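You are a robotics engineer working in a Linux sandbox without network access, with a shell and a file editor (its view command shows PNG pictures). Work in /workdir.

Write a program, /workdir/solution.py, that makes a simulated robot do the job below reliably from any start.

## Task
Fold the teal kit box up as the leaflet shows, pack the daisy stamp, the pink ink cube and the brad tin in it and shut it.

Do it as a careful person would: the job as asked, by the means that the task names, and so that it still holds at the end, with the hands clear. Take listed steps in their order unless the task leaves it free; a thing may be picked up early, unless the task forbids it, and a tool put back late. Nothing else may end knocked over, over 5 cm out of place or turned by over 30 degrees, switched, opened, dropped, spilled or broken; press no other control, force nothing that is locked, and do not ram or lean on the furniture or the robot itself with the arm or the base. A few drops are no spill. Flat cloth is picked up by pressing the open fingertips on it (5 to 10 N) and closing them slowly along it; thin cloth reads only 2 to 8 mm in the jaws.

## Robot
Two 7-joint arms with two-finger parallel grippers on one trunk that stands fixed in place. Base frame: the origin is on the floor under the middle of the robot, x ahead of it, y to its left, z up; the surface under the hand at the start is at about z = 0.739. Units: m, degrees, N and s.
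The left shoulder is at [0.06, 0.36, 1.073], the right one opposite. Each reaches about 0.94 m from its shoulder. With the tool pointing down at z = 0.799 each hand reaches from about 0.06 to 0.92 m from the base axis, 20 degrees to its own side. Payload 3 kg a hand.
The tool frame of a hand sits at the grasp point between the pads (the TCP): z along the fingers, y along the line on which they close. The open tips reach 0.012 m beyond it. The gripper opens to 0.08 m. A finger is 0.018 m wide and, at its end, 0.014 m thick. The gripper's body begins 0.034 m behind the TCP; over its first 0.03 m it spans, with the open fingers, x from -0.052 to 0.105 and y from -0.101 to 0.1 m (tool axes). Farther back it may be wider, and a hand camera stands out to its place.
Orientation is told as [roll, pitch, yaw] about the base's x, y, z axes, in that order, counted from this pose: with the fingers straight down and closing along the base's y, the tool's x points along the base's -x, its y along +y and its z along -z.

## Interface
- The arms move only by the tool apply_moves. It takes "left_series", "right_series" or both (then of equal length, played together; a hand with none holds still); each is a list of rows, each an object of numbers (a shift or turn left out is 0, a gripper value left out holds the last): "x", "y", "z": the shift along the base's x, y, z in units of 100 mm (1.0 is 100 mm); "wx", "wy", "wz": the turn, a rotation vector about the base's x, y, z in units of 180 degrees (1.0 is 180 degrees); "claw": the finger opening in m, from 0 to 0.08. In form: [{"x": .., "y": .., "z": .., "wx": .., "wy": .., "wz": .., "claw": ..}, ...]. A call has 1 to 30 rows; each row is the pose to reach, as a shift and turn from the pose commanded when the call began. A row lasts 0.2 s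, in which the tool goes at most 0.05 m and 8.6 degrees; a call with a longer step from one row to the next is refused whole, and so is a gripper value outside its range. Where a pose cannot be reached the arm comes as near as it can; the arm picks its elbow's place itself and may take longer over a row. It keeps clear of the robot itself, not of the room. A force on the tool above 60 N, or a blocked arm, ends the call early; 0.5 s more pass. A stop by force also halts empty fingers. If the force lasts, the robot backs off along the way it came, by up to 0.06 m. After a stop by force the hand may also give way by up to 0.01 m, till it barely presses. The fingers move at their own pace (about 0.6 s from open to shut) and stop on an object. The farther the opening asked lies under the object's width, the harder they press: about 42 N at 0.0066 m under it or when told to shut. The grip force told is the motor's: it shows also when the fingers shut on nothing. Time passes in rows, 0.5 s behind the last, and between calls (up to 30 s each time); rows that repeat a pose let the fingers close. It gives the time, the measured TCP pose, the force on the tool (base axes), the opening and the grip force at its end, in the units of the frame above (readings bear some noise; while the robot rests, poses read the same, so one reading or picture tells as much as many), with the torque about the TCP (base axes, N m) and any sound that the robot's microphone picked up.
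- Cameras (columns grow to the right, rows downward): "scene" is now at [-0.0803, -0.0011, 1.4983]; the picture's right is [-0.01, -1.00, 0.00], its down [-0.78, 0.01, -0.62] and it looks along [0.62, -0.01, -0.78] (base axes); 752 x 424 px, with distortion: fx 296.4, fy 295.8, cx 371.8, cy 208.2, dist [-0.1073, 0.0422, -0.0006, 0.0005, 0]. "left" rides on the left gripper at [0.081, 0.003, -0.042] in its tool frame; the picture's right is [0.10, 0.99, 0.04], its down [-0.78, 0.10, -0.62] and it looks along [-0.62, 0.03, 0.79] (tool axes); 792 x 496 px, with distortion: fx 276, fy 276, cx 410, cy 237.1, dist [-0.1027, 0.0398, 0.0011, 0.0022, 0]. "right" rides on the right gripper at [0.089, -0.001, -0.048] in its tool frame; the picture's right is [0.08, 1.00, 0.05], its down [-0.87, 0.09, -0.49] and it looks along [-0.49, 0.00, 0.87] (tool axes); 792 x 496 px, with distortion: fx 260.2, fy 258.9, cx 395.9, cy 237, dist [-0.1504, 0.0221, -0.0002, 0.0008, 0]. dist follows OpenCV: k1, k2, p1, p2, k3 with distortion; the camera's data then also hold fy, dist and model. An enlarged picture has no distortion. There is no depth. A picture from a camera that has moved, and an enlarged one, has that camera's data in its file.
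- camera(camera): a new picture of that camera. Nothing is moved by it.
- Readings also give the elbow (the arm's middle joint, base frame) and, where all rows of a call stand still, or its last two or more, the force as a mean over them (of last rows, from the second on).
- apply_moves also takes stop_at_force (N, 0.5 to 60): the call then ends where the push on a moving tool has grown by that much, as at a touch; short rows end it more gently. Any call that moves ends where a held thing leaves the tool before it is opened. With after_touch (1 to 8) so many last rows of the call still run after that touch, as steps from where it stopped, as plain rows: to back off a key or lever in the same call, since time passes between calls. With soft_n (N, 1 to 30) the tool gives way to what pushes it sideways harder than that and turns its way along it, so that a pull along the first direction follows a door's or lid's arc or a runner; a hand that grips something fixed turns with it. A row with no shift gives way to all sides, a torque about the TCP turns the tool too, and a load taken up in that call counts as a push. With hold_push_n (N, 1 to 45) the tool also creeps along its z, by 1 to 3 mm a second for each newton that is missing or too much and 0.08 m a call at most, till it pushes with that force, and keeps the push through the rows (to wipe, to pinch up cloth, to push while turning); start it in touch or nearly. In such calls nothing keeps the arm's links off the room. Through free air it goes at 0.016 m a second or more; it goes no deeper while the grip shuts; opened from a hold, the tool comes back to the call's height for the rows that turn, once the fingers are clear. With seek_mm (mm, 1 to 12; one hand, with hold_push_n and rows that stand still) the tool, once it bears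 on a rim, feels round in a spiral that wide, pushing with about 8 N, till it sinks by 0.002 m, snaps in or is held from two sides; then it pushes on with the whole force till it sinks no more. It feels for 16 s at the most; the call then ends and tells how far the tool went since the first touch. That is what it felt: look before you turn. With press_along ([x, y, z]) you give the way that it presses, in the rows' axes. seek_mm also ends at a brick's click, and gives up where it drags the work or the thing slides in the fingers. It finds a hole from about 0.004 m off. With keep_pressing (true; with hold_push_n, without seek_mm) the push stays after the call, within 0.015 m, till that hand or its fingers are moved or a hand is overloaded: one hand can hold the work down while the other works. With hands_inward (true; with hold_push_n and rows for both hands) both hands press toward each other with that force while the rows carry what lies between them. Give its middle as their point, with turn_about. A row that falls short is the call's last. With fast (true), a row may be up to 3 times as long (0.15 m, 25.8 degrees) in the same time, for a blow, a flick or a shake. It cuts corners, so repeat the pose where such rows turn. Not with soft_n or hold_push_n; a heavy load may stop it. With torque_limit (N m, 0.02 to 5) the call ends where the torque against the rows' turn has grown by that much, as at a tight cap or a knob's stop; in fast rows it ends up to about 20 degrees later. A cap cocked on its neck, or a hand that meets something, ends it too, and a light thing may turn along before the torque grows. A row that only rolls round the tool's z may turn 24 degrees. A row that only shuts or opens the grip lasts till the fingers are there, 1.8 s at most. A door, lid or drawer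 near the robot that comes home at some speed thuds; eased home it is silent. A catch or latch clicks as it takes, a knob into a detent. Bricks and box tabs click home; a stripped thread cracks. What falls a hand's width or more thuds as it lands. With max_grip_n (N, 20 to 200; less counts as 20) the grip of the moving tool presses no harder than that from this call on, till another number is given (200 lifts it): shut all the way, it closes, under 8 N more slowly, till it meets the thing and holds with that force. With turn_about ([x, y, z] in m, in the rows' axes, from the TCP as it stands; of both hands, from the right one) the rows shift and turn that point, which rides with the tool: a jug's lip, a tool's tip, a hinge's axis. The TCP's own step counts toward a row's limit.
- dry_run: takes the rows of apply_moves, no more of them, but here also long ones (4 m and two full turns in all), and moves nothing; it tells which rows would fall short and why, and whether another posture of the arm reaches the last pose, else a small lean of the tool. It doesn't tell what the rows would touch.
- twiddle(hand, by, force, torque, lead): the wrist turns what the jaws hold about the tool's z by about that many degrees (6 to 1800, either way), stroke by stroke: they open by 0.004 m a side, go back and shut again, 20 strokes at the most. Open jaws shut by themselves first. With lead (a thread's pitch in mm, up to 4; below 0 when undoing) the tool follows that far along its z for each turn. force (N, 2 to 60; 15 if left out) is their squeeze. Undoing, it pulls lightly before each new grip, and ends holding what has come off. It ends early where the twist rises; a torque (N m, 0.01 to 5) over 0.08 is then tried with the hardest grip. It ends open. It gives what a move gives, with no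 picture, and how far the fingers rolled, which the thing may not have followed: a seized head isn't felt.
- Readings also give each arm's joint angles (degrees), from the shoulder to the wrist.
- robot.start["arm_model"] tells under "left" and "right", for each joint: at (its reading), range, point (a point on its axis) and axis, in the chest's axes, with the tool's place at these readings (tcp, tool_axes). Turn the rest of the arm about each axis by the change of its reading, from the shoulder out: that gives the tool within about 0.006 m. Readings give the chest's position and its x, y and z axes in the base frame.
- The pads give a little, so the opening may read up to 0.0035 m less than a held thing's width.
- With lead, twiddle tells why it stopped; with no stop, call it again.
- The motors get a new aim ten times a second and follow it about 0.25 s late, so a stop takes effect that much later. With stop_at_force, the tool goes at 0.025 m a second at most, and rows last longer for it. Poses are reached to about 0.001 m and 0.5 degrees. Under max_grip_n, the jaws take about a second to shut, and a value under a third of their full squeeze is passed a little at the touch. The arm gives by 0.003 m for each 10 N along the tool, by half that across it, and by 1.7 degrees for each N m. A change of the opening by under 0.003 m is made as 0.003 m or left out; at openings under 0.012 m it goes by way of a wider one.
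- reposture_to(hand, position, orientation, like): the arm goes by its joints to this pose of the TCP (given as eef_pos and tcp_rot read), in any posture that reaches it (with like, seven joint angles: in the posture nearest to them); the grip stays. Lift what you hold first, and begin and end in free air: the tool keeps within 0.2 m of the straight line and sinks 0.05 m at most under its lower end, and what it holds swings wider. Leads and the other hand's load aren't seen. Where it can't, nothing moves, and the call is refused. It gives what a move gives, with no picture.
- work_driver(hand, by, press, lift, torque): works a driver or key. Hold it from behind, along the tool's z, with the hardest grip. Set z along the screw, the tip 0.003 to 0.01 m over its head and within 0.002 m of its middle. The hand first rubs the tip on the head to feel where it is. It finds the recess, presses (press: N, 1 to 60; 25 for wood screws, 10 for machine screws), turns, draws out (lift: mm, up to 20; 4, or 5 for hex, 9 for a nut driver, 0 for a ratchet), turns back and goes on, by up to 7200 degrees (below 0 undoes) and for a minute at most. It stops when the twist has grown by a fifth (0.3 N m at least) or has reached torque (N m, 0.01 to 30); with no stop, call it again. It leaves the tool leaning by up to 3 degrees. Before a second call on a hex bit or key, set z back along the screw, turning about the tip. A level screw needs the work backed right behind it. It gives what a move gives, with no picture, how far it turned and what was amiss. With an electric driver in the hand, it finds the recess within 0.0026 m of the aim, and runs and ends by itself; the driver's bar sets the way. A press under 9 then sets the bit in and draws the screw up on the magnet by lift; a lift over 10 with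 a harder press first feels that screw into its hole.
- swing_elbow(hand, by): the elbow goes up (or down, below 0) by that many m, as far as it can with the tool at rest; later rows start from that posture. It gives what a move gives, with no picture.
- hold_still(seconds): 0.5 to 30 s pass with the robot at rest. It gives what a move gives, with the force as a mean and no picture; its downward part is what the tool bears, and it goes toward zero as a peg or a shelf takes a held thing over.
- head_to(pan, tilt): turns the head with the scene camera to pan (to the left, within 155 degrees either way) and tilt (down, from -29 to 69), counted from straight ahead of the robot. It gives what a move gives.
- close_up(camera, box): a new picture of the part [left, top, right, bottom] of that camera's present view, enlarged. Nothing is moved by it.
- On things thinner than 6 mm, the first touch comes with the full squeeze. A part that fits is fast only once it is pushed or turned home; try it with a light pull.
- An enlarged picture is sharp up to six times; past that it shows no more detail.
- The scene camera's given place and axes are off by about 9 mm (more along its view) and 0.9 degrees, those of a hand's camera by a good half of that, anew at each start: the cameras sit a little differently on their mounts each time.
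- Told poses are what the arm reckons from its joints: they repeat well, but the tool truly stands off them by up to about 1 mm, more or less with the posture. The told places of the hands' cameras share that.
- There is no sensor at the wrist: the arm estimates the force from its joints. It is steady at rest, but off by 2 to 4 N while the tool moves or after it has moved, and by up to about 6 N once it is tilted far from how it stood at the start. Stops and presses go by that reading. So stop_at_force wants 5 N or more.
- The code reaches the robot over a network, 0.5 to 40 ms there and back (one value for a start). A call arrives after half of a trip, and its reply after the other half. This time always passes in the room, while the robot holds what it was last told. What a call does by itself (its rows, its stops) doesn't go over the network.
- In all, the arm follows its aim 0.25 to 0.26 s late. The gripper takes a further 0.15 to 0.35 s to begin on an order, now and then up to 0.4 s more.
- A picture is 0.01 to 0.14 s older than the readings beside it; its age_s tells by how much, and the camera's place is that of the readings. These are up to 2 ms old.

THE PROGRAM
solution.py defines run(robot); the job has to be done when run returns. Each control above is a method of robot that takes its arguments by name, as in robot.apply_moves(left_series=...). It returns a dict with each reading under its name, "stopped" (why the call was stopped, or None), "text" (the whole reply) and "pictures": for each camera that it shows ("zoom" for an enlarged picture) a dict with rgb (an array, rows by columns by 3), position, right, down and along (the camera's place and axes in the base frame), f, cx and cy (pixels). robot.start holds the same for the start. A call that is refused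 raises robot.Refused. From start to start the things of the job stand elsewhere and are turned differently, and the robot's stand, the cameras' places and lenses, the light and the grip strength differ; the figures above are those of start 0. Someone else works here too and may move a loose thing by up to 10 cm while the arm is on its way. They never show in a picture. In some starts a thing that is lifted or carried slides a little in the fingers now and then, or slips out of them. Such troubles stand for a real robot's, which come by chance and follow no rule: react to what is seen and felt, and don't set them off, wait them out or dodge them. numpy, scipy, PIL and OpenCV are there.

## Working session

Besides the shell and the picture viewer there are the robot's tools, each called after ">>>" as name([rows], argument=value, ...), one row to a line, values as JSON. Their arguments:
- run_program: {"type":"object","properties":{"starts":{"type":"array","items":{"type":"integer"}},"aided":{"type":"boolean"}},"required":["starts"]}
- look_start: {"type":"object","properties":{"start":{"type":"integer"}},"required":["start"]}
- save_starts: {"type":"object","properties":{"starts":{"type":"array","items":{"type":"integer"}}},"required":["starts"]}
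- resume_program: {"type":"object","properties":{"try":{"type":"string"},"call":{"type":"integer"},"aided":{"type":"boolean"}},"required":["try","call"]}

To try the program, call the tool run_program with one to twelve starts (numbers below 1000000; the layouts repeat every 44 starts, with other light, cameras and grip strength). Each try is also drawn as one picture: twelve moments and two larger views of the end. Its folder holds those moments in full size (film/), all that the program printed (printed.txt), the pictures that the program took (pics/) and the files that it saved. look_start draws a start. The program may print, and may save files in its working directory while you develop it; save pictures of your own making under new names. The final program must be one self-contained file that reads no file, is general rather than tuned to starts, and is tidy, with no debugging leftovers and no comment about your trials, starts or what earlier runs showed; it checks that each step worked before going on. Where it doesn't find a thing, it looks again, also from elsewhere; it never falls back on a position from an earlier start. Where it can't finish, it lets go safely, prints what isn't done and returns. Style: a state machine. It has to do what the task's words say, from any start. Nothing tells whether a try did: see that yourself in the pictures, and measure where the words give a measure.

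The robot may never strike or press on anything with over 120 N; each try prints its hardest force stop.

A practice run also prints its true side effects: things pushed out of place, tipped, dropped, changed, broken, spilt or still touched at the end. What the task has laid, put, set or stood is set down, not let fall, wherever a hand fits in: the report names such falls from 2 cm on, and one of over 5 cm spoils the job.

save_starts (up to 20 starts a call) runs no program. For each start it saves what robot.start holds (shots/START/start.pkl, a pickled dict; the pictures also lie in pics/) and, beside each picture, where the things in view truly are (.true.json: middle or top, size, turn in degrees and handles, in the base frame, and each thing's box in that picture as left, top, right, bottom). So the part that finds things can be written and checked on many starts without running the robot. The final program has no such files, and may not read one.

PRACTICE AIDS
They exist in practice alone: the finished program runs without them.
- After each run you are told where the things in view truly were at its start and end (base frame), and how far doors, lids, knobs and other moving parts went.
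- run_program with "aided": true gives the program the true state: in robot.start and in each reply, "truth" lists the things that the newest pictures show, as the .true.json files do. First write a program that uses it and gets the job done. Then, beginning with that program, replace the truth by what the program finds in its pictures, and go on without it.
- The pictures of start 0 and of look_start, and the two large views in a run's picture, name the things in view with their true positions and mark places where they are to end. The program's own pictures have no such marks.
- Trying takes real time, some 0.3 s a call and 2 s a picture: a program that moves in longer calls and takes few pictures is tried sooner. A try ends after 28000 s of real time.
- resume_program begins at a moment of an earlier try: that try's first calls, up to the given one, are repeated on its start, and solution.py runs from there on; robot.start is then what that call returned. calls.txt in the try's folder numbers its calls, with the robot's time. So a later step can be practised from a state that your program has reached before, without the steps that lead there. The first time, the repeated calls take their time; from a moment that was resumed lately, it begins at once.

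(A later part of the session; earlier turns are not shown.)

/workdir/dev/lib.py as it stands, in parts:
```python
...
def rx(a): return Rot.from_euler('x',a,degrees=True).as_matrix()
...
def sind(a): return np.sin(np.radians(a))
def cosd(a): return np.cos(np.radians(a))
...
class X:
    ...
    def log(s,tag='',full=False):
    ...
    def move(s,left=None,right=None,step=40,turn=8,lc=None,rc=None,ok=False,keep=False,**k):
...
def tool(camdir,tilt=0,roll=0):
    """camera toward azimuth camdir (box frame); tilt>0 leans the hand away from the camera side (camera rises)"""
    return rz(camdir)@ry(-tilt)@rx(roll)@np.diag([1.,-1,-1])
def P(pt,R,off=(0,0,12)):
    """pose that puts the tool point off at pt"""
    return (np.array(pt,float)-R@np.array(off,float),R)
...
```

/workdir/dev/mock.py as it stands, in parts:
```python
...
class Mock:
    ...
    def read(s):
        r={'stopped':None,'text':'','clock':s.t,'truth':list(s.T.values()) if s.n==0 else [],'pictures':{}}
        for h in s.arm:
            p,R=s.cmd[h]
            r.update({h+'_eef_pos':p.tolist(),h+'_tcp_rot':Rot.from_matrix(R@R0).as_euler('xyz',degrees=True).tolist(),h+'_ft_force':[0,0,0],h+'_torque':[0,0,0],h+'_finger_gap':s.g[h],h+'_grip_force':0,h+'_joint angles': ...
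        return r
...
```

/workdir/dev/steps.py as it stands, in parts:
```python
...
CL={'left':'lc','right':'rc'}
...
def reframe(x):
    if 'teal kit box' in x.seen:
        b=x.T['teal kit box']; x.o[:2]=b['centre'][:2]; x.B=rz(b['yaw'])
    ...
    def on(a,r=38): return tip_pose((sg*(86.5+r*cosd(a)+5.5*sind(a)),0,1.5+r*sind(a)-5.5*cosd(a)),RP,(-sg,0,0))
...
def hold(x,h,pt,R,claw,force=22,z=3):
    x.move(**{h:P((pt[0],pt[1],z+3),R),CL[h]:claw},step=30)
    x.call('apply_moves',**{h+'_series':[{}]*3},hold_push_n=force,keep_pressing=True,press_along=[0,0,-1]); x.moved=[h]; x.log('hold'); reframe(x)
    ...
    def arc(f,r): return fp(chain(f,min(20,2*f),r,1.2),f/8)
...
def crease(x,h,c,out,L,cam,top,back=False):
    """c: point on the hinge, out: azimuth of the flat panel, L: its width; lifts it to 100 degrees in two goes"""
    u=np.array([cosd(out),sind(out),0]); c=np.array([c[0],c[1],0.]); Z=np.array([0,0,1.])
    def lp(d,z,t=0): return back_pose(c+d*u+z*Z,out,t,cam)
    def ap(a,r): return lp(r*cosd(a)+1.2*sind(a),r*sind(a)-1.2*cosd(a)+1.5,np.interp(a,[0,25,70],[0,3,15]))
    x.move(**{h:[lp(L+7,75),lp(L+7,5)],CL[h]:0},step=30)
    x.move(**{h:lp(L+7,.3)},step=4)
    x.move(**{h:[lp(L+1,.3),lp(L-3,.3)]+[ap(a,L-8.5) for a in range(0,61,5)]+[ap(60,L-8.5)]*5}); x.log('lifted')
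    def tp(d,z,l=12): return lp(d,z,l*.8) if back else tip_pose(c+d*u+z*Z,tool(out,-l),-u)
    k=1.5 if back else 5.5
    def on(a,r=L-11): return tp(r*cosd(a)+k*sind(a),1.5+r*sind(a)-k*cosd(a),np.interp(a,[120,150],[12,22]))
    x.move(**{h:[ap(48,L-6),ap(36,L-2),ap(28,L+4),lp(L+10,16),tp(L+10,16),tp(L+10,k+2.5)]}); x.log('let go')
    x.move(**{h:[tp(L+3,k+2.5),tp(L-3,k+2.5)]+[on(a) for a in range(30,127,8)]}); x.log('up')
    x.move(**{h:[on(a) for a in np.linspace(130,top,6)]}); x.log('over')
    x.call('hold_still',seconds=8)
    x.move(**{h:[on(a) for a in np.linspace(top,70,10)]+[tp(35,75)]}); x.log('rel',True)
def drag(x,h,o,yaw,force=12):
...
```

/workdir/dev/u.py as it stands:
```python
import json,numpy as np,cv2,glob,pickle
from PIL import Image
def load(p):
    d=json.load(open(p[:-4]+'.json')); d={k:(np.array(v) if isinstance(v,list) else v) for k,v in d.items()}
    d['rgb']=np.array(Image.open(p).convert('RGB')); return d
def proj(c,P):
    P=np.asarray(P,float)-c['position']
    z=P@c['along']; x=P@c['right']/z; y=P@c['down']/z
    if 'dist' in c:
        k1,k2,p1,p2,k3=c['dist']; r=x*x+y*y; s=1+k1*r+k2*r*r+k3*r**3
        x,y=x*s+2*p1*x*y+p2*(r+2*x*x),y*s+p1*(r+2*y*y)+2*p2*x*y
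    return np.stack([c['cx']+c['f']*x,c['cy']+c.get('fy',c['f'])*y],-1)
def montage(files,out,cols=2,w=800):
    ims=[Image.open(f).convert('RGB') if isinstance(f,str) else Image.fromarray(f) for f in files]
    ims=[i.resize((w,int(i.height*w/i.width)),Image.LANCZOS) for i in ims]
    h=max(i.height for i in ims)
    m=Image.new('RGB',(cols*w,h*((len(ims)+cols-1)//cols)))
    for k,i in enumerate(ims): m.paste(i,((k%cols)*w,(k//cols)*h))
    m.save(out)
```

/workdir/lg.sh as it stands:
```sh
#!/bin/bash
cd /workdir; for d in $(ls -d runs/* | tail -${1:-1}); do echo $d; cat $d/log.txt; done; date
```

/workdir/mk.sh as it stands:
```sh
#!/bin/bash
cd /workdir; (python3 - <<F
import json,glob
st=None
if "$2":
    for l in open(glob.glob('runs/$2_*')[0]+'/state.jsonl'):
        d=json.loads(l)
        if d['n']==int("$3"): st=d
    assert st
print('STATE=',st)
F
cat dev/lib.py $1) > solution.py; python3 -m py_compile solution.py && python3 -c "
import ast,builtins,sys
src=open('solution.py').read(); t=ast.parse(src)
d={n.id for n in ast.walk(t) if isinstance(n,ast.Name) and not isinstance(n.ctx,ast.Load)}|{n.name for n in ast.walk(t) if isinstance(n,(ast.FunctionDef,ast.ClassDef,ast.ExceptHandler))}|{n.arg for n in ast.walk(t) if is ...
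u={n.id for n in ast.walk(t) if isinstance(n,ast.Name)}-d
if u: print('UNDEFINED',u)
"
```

```bash
cd /workdir
cat > /tmp/t.py <<'E'
import sys; sys.path.insert(0,'dev')
from u import *
ims=[]
for st in range(40):
    c=load(f'shots/{st}/pics/000_scene.png'); T={}
    for n in ('scene','left','right'):
        for t in json.load(open(f'shots/{st}/pics/000_{n}.true.json'))['things']: T[t['name']]=t
    z=T['teal kit box']['centre'][2]
    xs=np.arange(1.1,0.1,-.005); ys=np.arange(.75,-.75,-.005)
    X,Y=np.meshgrid(xs,ys,indexing='ij'); uv=proj(c,np.stack([X,Y,X*0+z],-1)).astype('f4')
    im=cv2.remap(c['rgb'],uv[...,0],uv[...,1],cv2.INTER_LINEAR)
    cv2.putText(im,str(st),(2,14),0,.5,(255,255,0),1); cv2.circle(im,(150,int((1.1-.45)/.005)),2,(255,0,0),-1)
    L=T.get('kit box leaflet'); b=T['teal kit box']; g=T.get('kit goods board')
    if L: 
        q=cv2.boxPoints(((L['centre'][0],L['centre'][1]),L['size'][:2],L['yaw'])); cv2.polylines(im,[np.c_[(.75-q[:,1])/.005,(1.1-q[:,0])/.005].astype('i4')],True,(255,0,0))
    ims.append(im); print(st,np.round(b['centre'][:2],2),b['yaw'],L and (np.round(L['centre'][:2],2).tolist(),L['yaw']),g and (np.round(g['centre'][:2],2).tolist(),g['yaw']))
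montage(ims,'/tmp/a.png',6,300)
E
python3 /tmp/t.py
```

```text
0 [ 0.49 -0.19] -45.0 None ([0.61, 0.15], -114.0)
1 [ 0.56 -0.17] -166.0 None ([0.65, 0.08], 72.0)
2 [ 0.53 -0.17] 151.0 None ([0.6, 0.2], -62.0)
3 [ 0.41 -0.04] -101.0 ([0.88, -0.18], -89.0) ([0.42, 0.19], -80.0)
4 [ 0.52 -0.16] -99.0 None ([0.56, 0.14], 64.0)
5 [ 0.53 -0.12] 149.0 None ([0.47, 0.16], 89.0)
6 [ 0.48 -0.12] -67.0 None ([0.43, 0.15], 41.0)
7 [0.42 0.02] -105.0 None None
8 [ 0.54 -0.23] 162.0 None ([0.61, 0.14], -37.0)
9 [ 0.54 -0.22] 132.0 None ([0.55, 0.13], 4.0)
10 [ 0.6  -0.23] -157.0 None ([0.6, 0.15], 134.0)
11 [ 0.54 -0.15] -153.0 None ([0.71, 0.1], -161.0)
12 [ 0.46 -0.18] -70.0 None None
13 [ 0.46 -0.2 ] -173.0 None ([0.6, 0.07], -4.0)
14 [ 0.41 -0.09] -111.0 None ([0.57, 0.1], -134.0)
15 [ 0.43 -0.12] 162.0 ([0.9, -0.01], -91.0) ([0.44, 0.18], -123.0)
16 [ 0.52 -0.2 ] 107.0 None None
17 [ 0.5  -0.03] -88.0 None ([0.42, 0.3], 165.0)
18 [ 0.52 -0.17] -126.0 None ([0.5, 0.15], 108.0)
19 [ 0.41 -0.11] -124.0 None None
20 [ 0.52 -0.2 ] 171.0 None ([0.57, 0.15], -174.0)
21 [ 0.56 -0.18] 88.0 None ([0.47, 0.12], 176.0)
22 [ 0.44 -0.27] 172.0 None ([0.36, 0.0], 76.0)
23 [ 0.55 -0.22] 148.0 None ([0.42, 0.05], -127.0)
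24 [ 0.48 -0.03] 180.0 None ([0.53, 0.29], 9.0)
25 [ 0.45 -0.08] -58.0 None None
26 [ 0.56 -0.12] -168.0 None ([0.56, 0.18], -35.0)
27 [ 0.57 -0.1 ] 159.0 None ([0.54, 0.18], -106.0)
28 [ 0.46 -0.22] 171.0 None ([0.48, 0.04], -115.0)
29 [ 0.41 -0.2 ] -95.0 None ([0.4, 0.1], 90.0)
30 [ 0.5  -0.24] -79.0 None ([0.58, 0.04], 82.0)
31 [ 0.47 -0.14] -119.0 None ([0.64, 0.19], -122.0)
32 [ 0.61 -0.18] -89.0 None ([0.73, 0.12], 139.0)
33 [ 0.53 -0.27] 128.0 None ([0.59, 0.02], 83.0)
34 [ 0.53 -0.12] 178.0 ([0.93, -0.17], -89.0) ([0.49, 0.15], 114.0)
35 [ 0.6  -0.13] -167.0 None None
36 [ 0.6  -0.19] -175.0 None None
37 [ 0.39 -0.07] -150.0 None ([0.43, 0.24], -39.0)
38 [ 0.44 -0.19] -76.0 None ([0.54, 0.15], -152.0)
39 [ 0.42 -0.13] -176.0 ([0.91, -0.06], -74.0) ([0.56, 0.15], 56.0)
```

View /tmp/a.png

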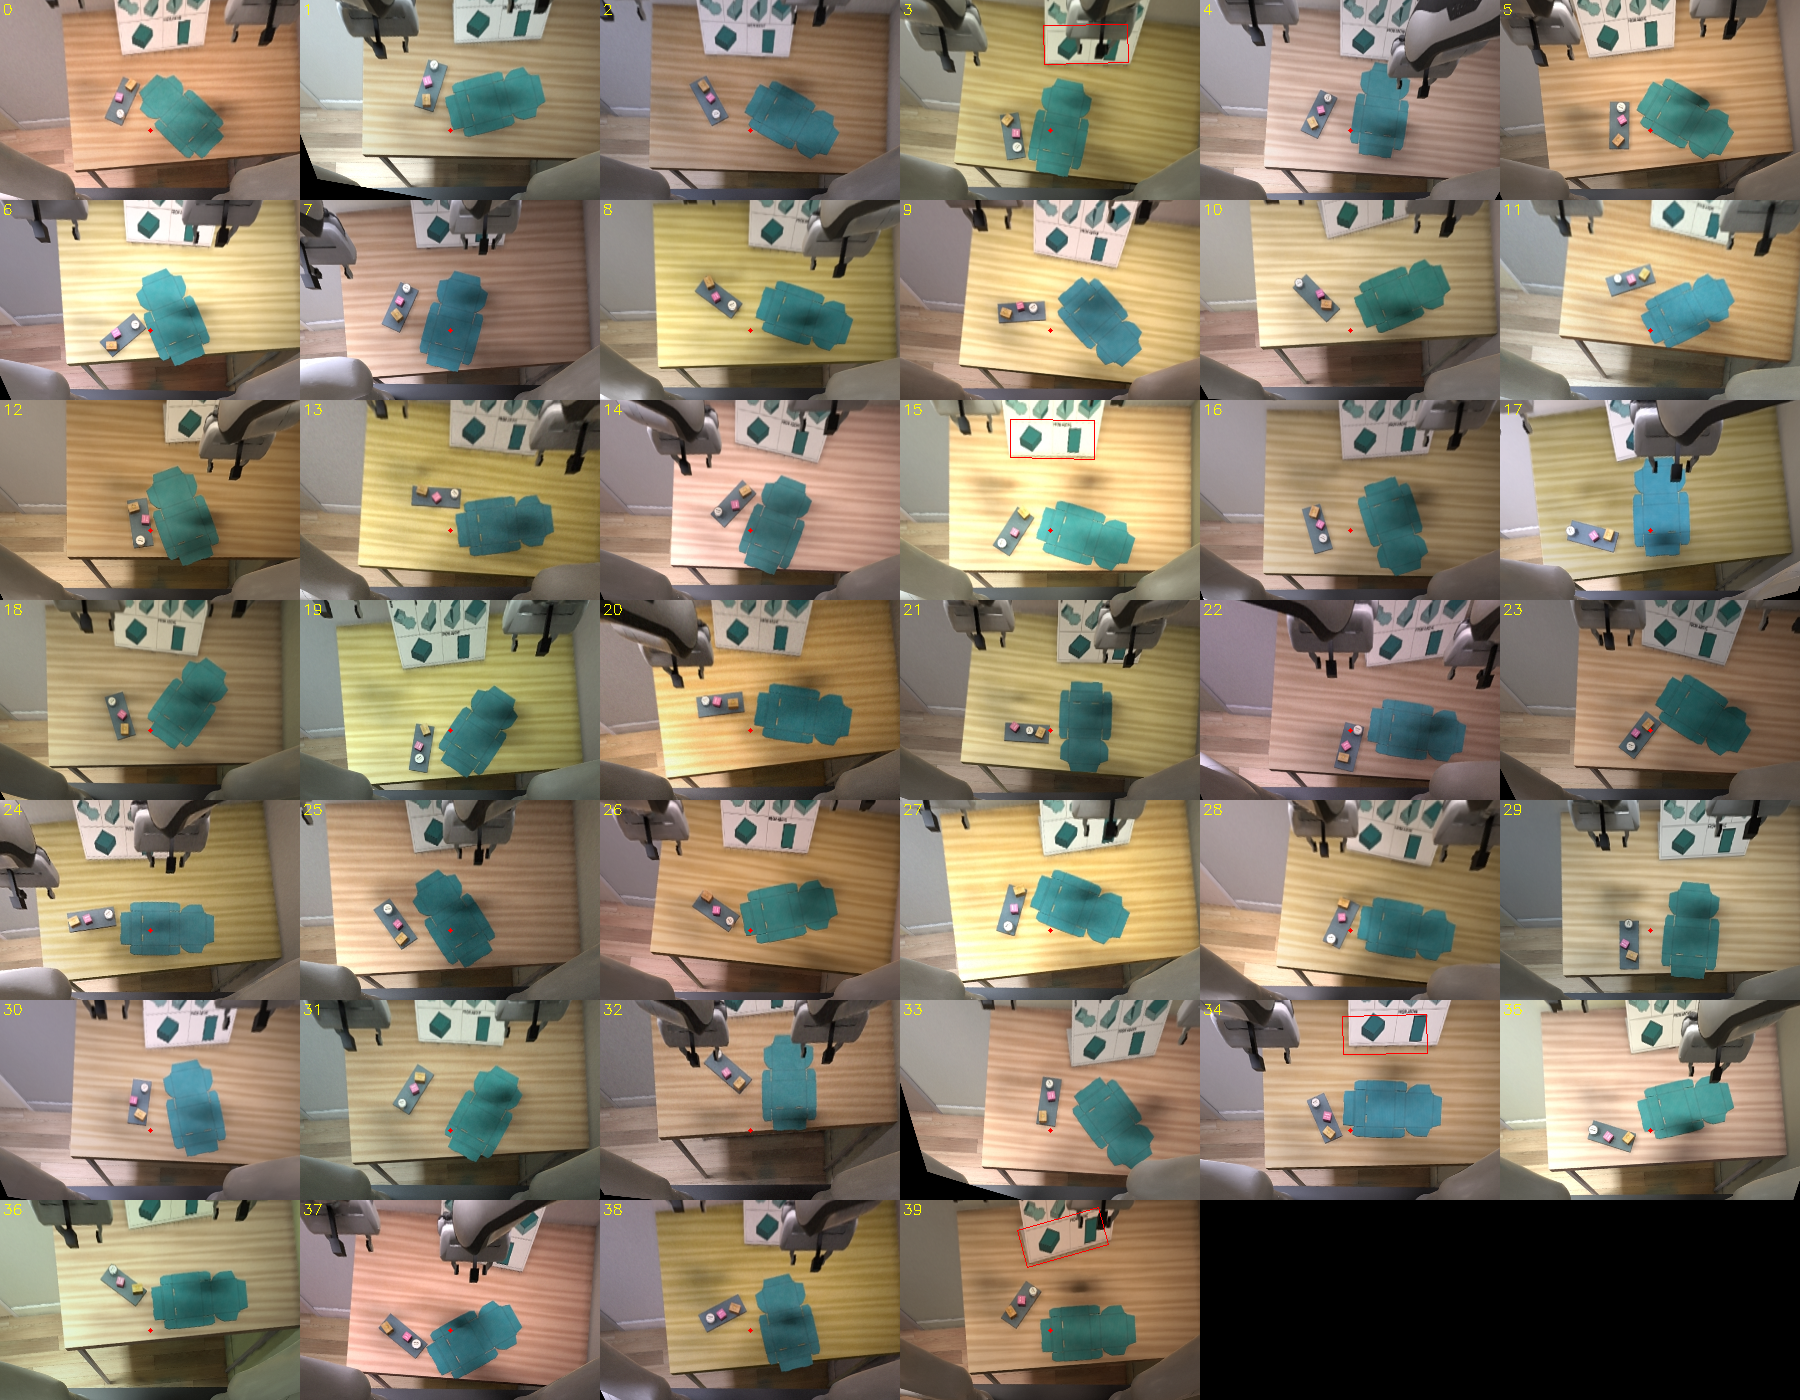

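```bash
cd /workdir
cat >> dev/steps.py <<'E'
def flatten(x,h,pt,R,claw):
    s=pt[1]-71.6; arc=[P((pt[0],71.6+s*cosd(a),8+s*sind(a)),R) for a in range(40,-1,-5)]; top=(arc[0][0]+[0,0,45],R)
    x.limit=99; x.move(**{h:top,CL[h]:claw}); x.move(**{h:arc},step=12); hold(x,h,pt,R,claw,28)
    t=x.T.get('teal kit box lid')
    if t and 'teal kit box lid' in x.seen: x.o[:2]=np.array(t['centre'][:2])-x.B[:2,1]*.187
    x.log('flat',True)
    return arc[::-1]+[top]
E
cat > dev/m.py <<'E'
def main(x):
    reframe(x)
    x.move(right=[P((60,60,220),rx(-20)@tool(0)),P((200,195,160),tool(-45))],left=P((-100,150,160),tool(190)))
    up=flatten(x,'left',(-40,190),tool(190,-12),40)
    crease(x,'right',(81.8,195),0,40.4,-90,150)
    x.move(right=P((80,310,85),tool(0)))
    crease(x,'right',(40,253.5),90,39.8,0,104,True)
    x.move(right=P((200,250,160),tool(0)))
    x.move(left=up,step=12); x.log('up',True); reframe(x)
    x.move(left=P((-200,195,160),tool(225)))
    up=flatten(x,'right',(40,195),tool(0,-12),50)
    crease(x,'left',(-81.8,190),180,40.4,-90,152)
    x.move(left=P((-200,100,160),tool(180)))
    x.move(right=up,step=12); x.log('up',True); reframe(x)
E
python3 - <<'E'
s=open('dev/steps.py').read()
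s=s.replace("[on(a) for a in range(30,127,8)]}); x.log('up')\n    x.move(**{h:[on(a) for a in np.linspace(130,top,6)]}); x.log('over')","[on(a) for a in np.linspace(30,top,18)]}); x.log('over')")
s=s.replace("np.linspace(top,70,10)]+[tp(35,75)]","np.linspace(top,top*.45,10)]+[tp(40,75)]")
open('dev/steps.py','w').write(s)
E
./mk.sh "dev/steps.py dev/m.py" 037 153 && python3 dev/mock.py 17
```

```text
#165 clear 14 l5/l5 low 21 rcam joint 39 rJ4 err 0 ['main:265', 'crease:230']
#167 clear 13 l6/l5 low 29 lg2 joint 51 rJ2 err 0 ['main:267', 'crease:221']
#168 clear 13 l6/l5 low 26 rg1 joint 51 rJ2 err 0 ['main:267', 'crease:222']
#169 clear 8 l5/l5 low 26 rg1 joint 51 rJ2 err 0 ['main:267', 'crease:223']
#170 clear 11 l6/l5 low 23 rg2 joint 47 rJ2 err 0 ['main:267', 'crease:227']
#171 clear 11 l6/l5 low 23 rg2 joint 48 rJ2 err 0 ['main:267', 'crease:228']
#173 clear 11 l6/l5 low 29 lg2 joint 53 rJ2 err 0 ['main:267', 'crease:230']
#181 clear 15 l5/l5 low 29 rg2 joint 47 lJ2 err 0 ['main:272', 'crease:221']
#182 clear 16 l5/l5 low 26 lg1 joint 46 lJ2 err 0 ['main:272', 'crease:222']
#183 clear 4 l5/l5 low 26 lg1 joint 46 lJ2 err 0 ['main:272', 'crease:223']
#185 clear 1 l5/l5 low 20 lcam joint 46 lJ2 err 0 ['main:272', 'crease:228']
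#187 clear -2 l5/l5 low 20 lcam joint 46 lJ2 err 0 ['main:272', 'crease:230']
calls 189 time 105
```

>>> resume_program(try="037_start17", call=153, aided=true)

```text
start 17: the program ran to its end; ended at 437 s after 36 calls; force stops 0; side effects: none; picture: runs/038_start17/film.png
truly, at the start (base frame, m): teal kit box middle [0.505, -0.032, 0.751], turned -88.0 degrees; daisy stamp middle [0.418, 0.217, 0.765], turned -20.0 degrees; teal kit box inside top [0.507, -0.032, 0.752], turned -88.0 degrees; pink ink cube middle [0.412, 0.287, 0.766], turned 36.0 degrees; brad tin middle [0.438, 0.399, 0.765], turned 20.0 degrees; teal kit box front wall middle [0.409, -0.036, 0.751], turned to -0.0 degrees (shut 90.0, open 0.0); teal kit box wall top middle [0.381, -0.038, 0.751], turned to -0.0 degrees (shut 90.0, open 0.0); teal kit box inner wall middle [0.354, -0.039, 0.751], turned to -0.0 degrees (shut 90.0, open 0.0); teal kit box right front ear middle [0.412, -0.147, 0.751], turned to -0.0 degrees (shut 90.0, open 0.0); teal kit box left front ear middle [0.403, 0.074, 0.751], turned to -0.0 degrees (shut 90.0, open 0.0); teal kit box right side middle [0.51, -0.144, 0.751], turned to 0.0 degrees (shut 90.0, open 0.0); teal kit box left side middle [0.5, 0.079, 0.751], turned to -0.0 degrees (shut 90.0, open 0.0); kit goods board middle [0.423, 0.299, 0.752], turned 165.0 degrees; teal kit box back wall middle [0.601, -0.028, 0.751], turned to -0.0 degrees (shut 90.0, open 0.0); teal kit box right back ear middle [0.605, -0.139, 0.751], turned to 0.0 degrees (shut 90.0, open 0.0); teal kit box left back ear middle [0.596, 0.082, 0.751], turned to 0.0 degrees (shut 90.0, open 0.0)
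truly, at the end (base frame, m): teal kit box middle [0.464, -0.059, 0.788], turned -112.0 degrees; daisy stamp middle [0.418, 0.217, 0.765], turned -20.0 degrees; teal kit box inside top [0.466, -0.06, 0.789], turned -112.0 degrees; pink ink cube middle [0.412, 0.287, 0.766], turned 36.0 degrees; brad tin middle [0.438, 0.399, 0.765], turned 20.0 degrees; teal kit box right lid wing middle [0.6, -0.202, 0.769], turned to 91.1 degrees (shut 90.0, open 0.0); teal kit box lid middle [0.628, -0.125, 0.751], turned to -0.0 degrees (shut 90.0, open 0.0); teal kit box right back ear middle [0.508, -0.141, 0.773], turned to 88.1 degrees (shut 90.0, open 0.0); teal kit box lid flap middle [0.699, -0.154, 0.768], turned to 58.9 degrees (shut 90.0, open 0.0); teal kit box back wall middle [0.543, -0.091, 0.751], turned to 31.5 degrees (shut 90.0, open 0.0); teal kit box left lid wing middle [0.661, -0.05, 0.769], turned to 90.2 degrees (shut 90.0, open 0.0); teal kit box right side middle [0.443, -0.145, 0.809], turned to 89.1 degrees (shut 90.0, open 0.0); teal kit box left back ear middle [0.553, -0.031, 0.773], turned to 87.7 degrees (shut 90.0, open 0.0); teal kit box left side middle [0.508, 0.017, 0.809], turned to 89.3 degrees (shut 90.0, open 0.0); teal kit box wall top middle [0.433, -0.047, 0.866], turned to 86.5 degrees (shut 90.0, open 0.0); teal kit box inner wall middle [0.425, -0.043, 0.844], turned to 92.7 degrees (shut 90.0, open 0.0)
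truly, parts that move: teal kit box front wall turns from 90 (shut) to 0 (open) degrees: -0 at the start, -0 to 90.5 on the way, 89.4 at the end; teal kit box wall top turns from 90 (shut) to 0 (open) degrees: -0 at the start, -0 to 88.8 on the way, 86.5 at the end; teal kit box inner wall turns from 90 (shut) to 0 (open) degrees: -0 at the start, -0 to 92.7 on the way, 92.7 at the end; teal kit box right front ear turns from 90 (shut) to 0 (open) degrees: -0 at the start, -0 to -0 on the way, -0 at the end; teal kit box left front ear turns from 90 (shut) to 0 (open) degrees: -0 at the start, -0 to -0 on the way, -0 at the end; teal kit box right side turns from 90 (shut) to 0 (open) degrees: 0 at the start, 0 to 89.2 on the way, 89.1 at the end; teal kit box left side turns from 90 (shut) to 0 (open) degrees: -0 at the start, -0 to 89.3 on the way, 89.3 at the end; teal kit box back wall turns from 90 (shut) to 0 (open) degrees: -0 at the start, -0 to 75.7 on the way, 31.5 at the end
```

```bash
cd /workdir && ./lg.sh
```

```text
runs/038_start17
#158 hold L(-43.0,189.5,16.2) F(-1,-7,19) | RS=89 LS=89 RBE=88 LBE=88 FW=89 WT=86 BW=32 box(1,12,39) y-111 t32  
#158 flat L(-42.4,188.2,16.2) F(-1,-7,19) R(199.5,192.8,173.0) F(1,-1,1) | RS=89 LS=89 RBE=88 LBE=88 FW=89 WT=86 BW=32 box(1,11,39) y-111 t32  
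#161 lifted R(119.7,196.0,41.7) F(15,-2,10) | RW=52 box(-1,12,39) y-111 t32  
#162 let go R(133.6,193.5,14.0) F(4,-4,10) | RW=25   
#163 over R(68.2,195.8,23.5) F(3,-0,4) | RW=153 box(-1,13,39) y-111 t32  
#165 rel L(-44.8,191.1,16.5) F(-5,-8,28) R(127.1,194.9,80.4) F(-2,0,-2) | RS=89 LS=89 RBE=88 LBE=88 FW=89 WT=86 BW=32 RW=91   
#169 lifted R(40.8,289.1,38.6) F(1,6,5) | FL=59 box(-4,11,39) y-112 t32  
#170 let go R(39.9,316.6,14.8) F(2,-2,6) | FL=29   
#171 over R(38.8,265.9,36.8) F(-1,5,-1) | FL=99   
#173 rel L(-43.3,190.1,16.4) F(-3,-11,29) R(40.2,307.9,84.1) F(0,-1,0) | RS=89 LS=89 RBE=88 LBE=88 FW=89 WT=86 BW=32 RW=91 FL=59   
#175 up L(-41.0,159.9,125.1) F(3,-3,0) R(200.2,250.7,171.0) F(1,0,1) | RS=89 LS=89 RBE=88 LBE=88 FW=89 WT=86 BW=32 RW=91 FL=59 box(-2,10,39) y-112 t32  
#180 hold R(42.6,195.2,16.7) F(4,-6,20) |  box(0,0,39) y-112 t32  
#180 flat L(-199.0,204.3,172.6) F(1,-1,0) R(43.8,205.8,16.7) F(4,-6,20) | RS=89 LS=89 RBE=88 LBE=88 WT=86 BW=32 RW=91 FL=59 box(1,11,39) y-112 t32  
#183 lifted L(-117.9,191.6,38.8) F(-7,-4,6) | LW=58   
#184 let go L(-135.5,188.9,13.7) F(1,2,6) | LW=28   
#185 over L(-68.0,190.1,25.3) F(-3,-1,5) | LW=152   
#187 rel L(-125.9,190.3,80.6) F(1,-1,2) R(43.6,206.1,16.7) F(5,-8,27) | RS=89 LS=89 RBE=88 LBE=88 WT=86 BW=32 RW=91 LW=90 FL=59   
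#189 up L(-199.8,101.0,171.1) F(2,-2,1) R(43.1,165.0,130.6) F(1,1,-2) | RS=89 LS=89 RBE=88 LBE=88 FW=89 WT=86 BW=32 RW=91 LW=90 FL=59 box(-0,4,38) y-112 t31  
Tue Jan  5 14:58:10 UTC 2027
```

```bash
cd /workdir && ls && ls dev runs | head -100
```

```text
__pycache__
dev
lg.sh
mk.sh
pics
runs
shots
solution.py
start0
dev:
box.py
cl.py
e1.py
e2.py
e3.py
e4.py
e5.py
e6.py
lib.py
m.py
mock.py
steps.py
u.py

runs:
003_start0
004_start0
005_start17
006_start17
007_start17
008_start17
009_start17
010_start17
011_start17
012_start17
013_start17
014_start17
015_start17
016_start17
017_start17
018_start17
019_start17
020_start17
021_start17
022_start17
023_start17
024_start17
025_start17
026_start17
027_start17
028_start17
029_start17
030_start17
031_start17
032_start17
033_start17
034_start17
035_start17
036_start17
037_start17
038_start17
```

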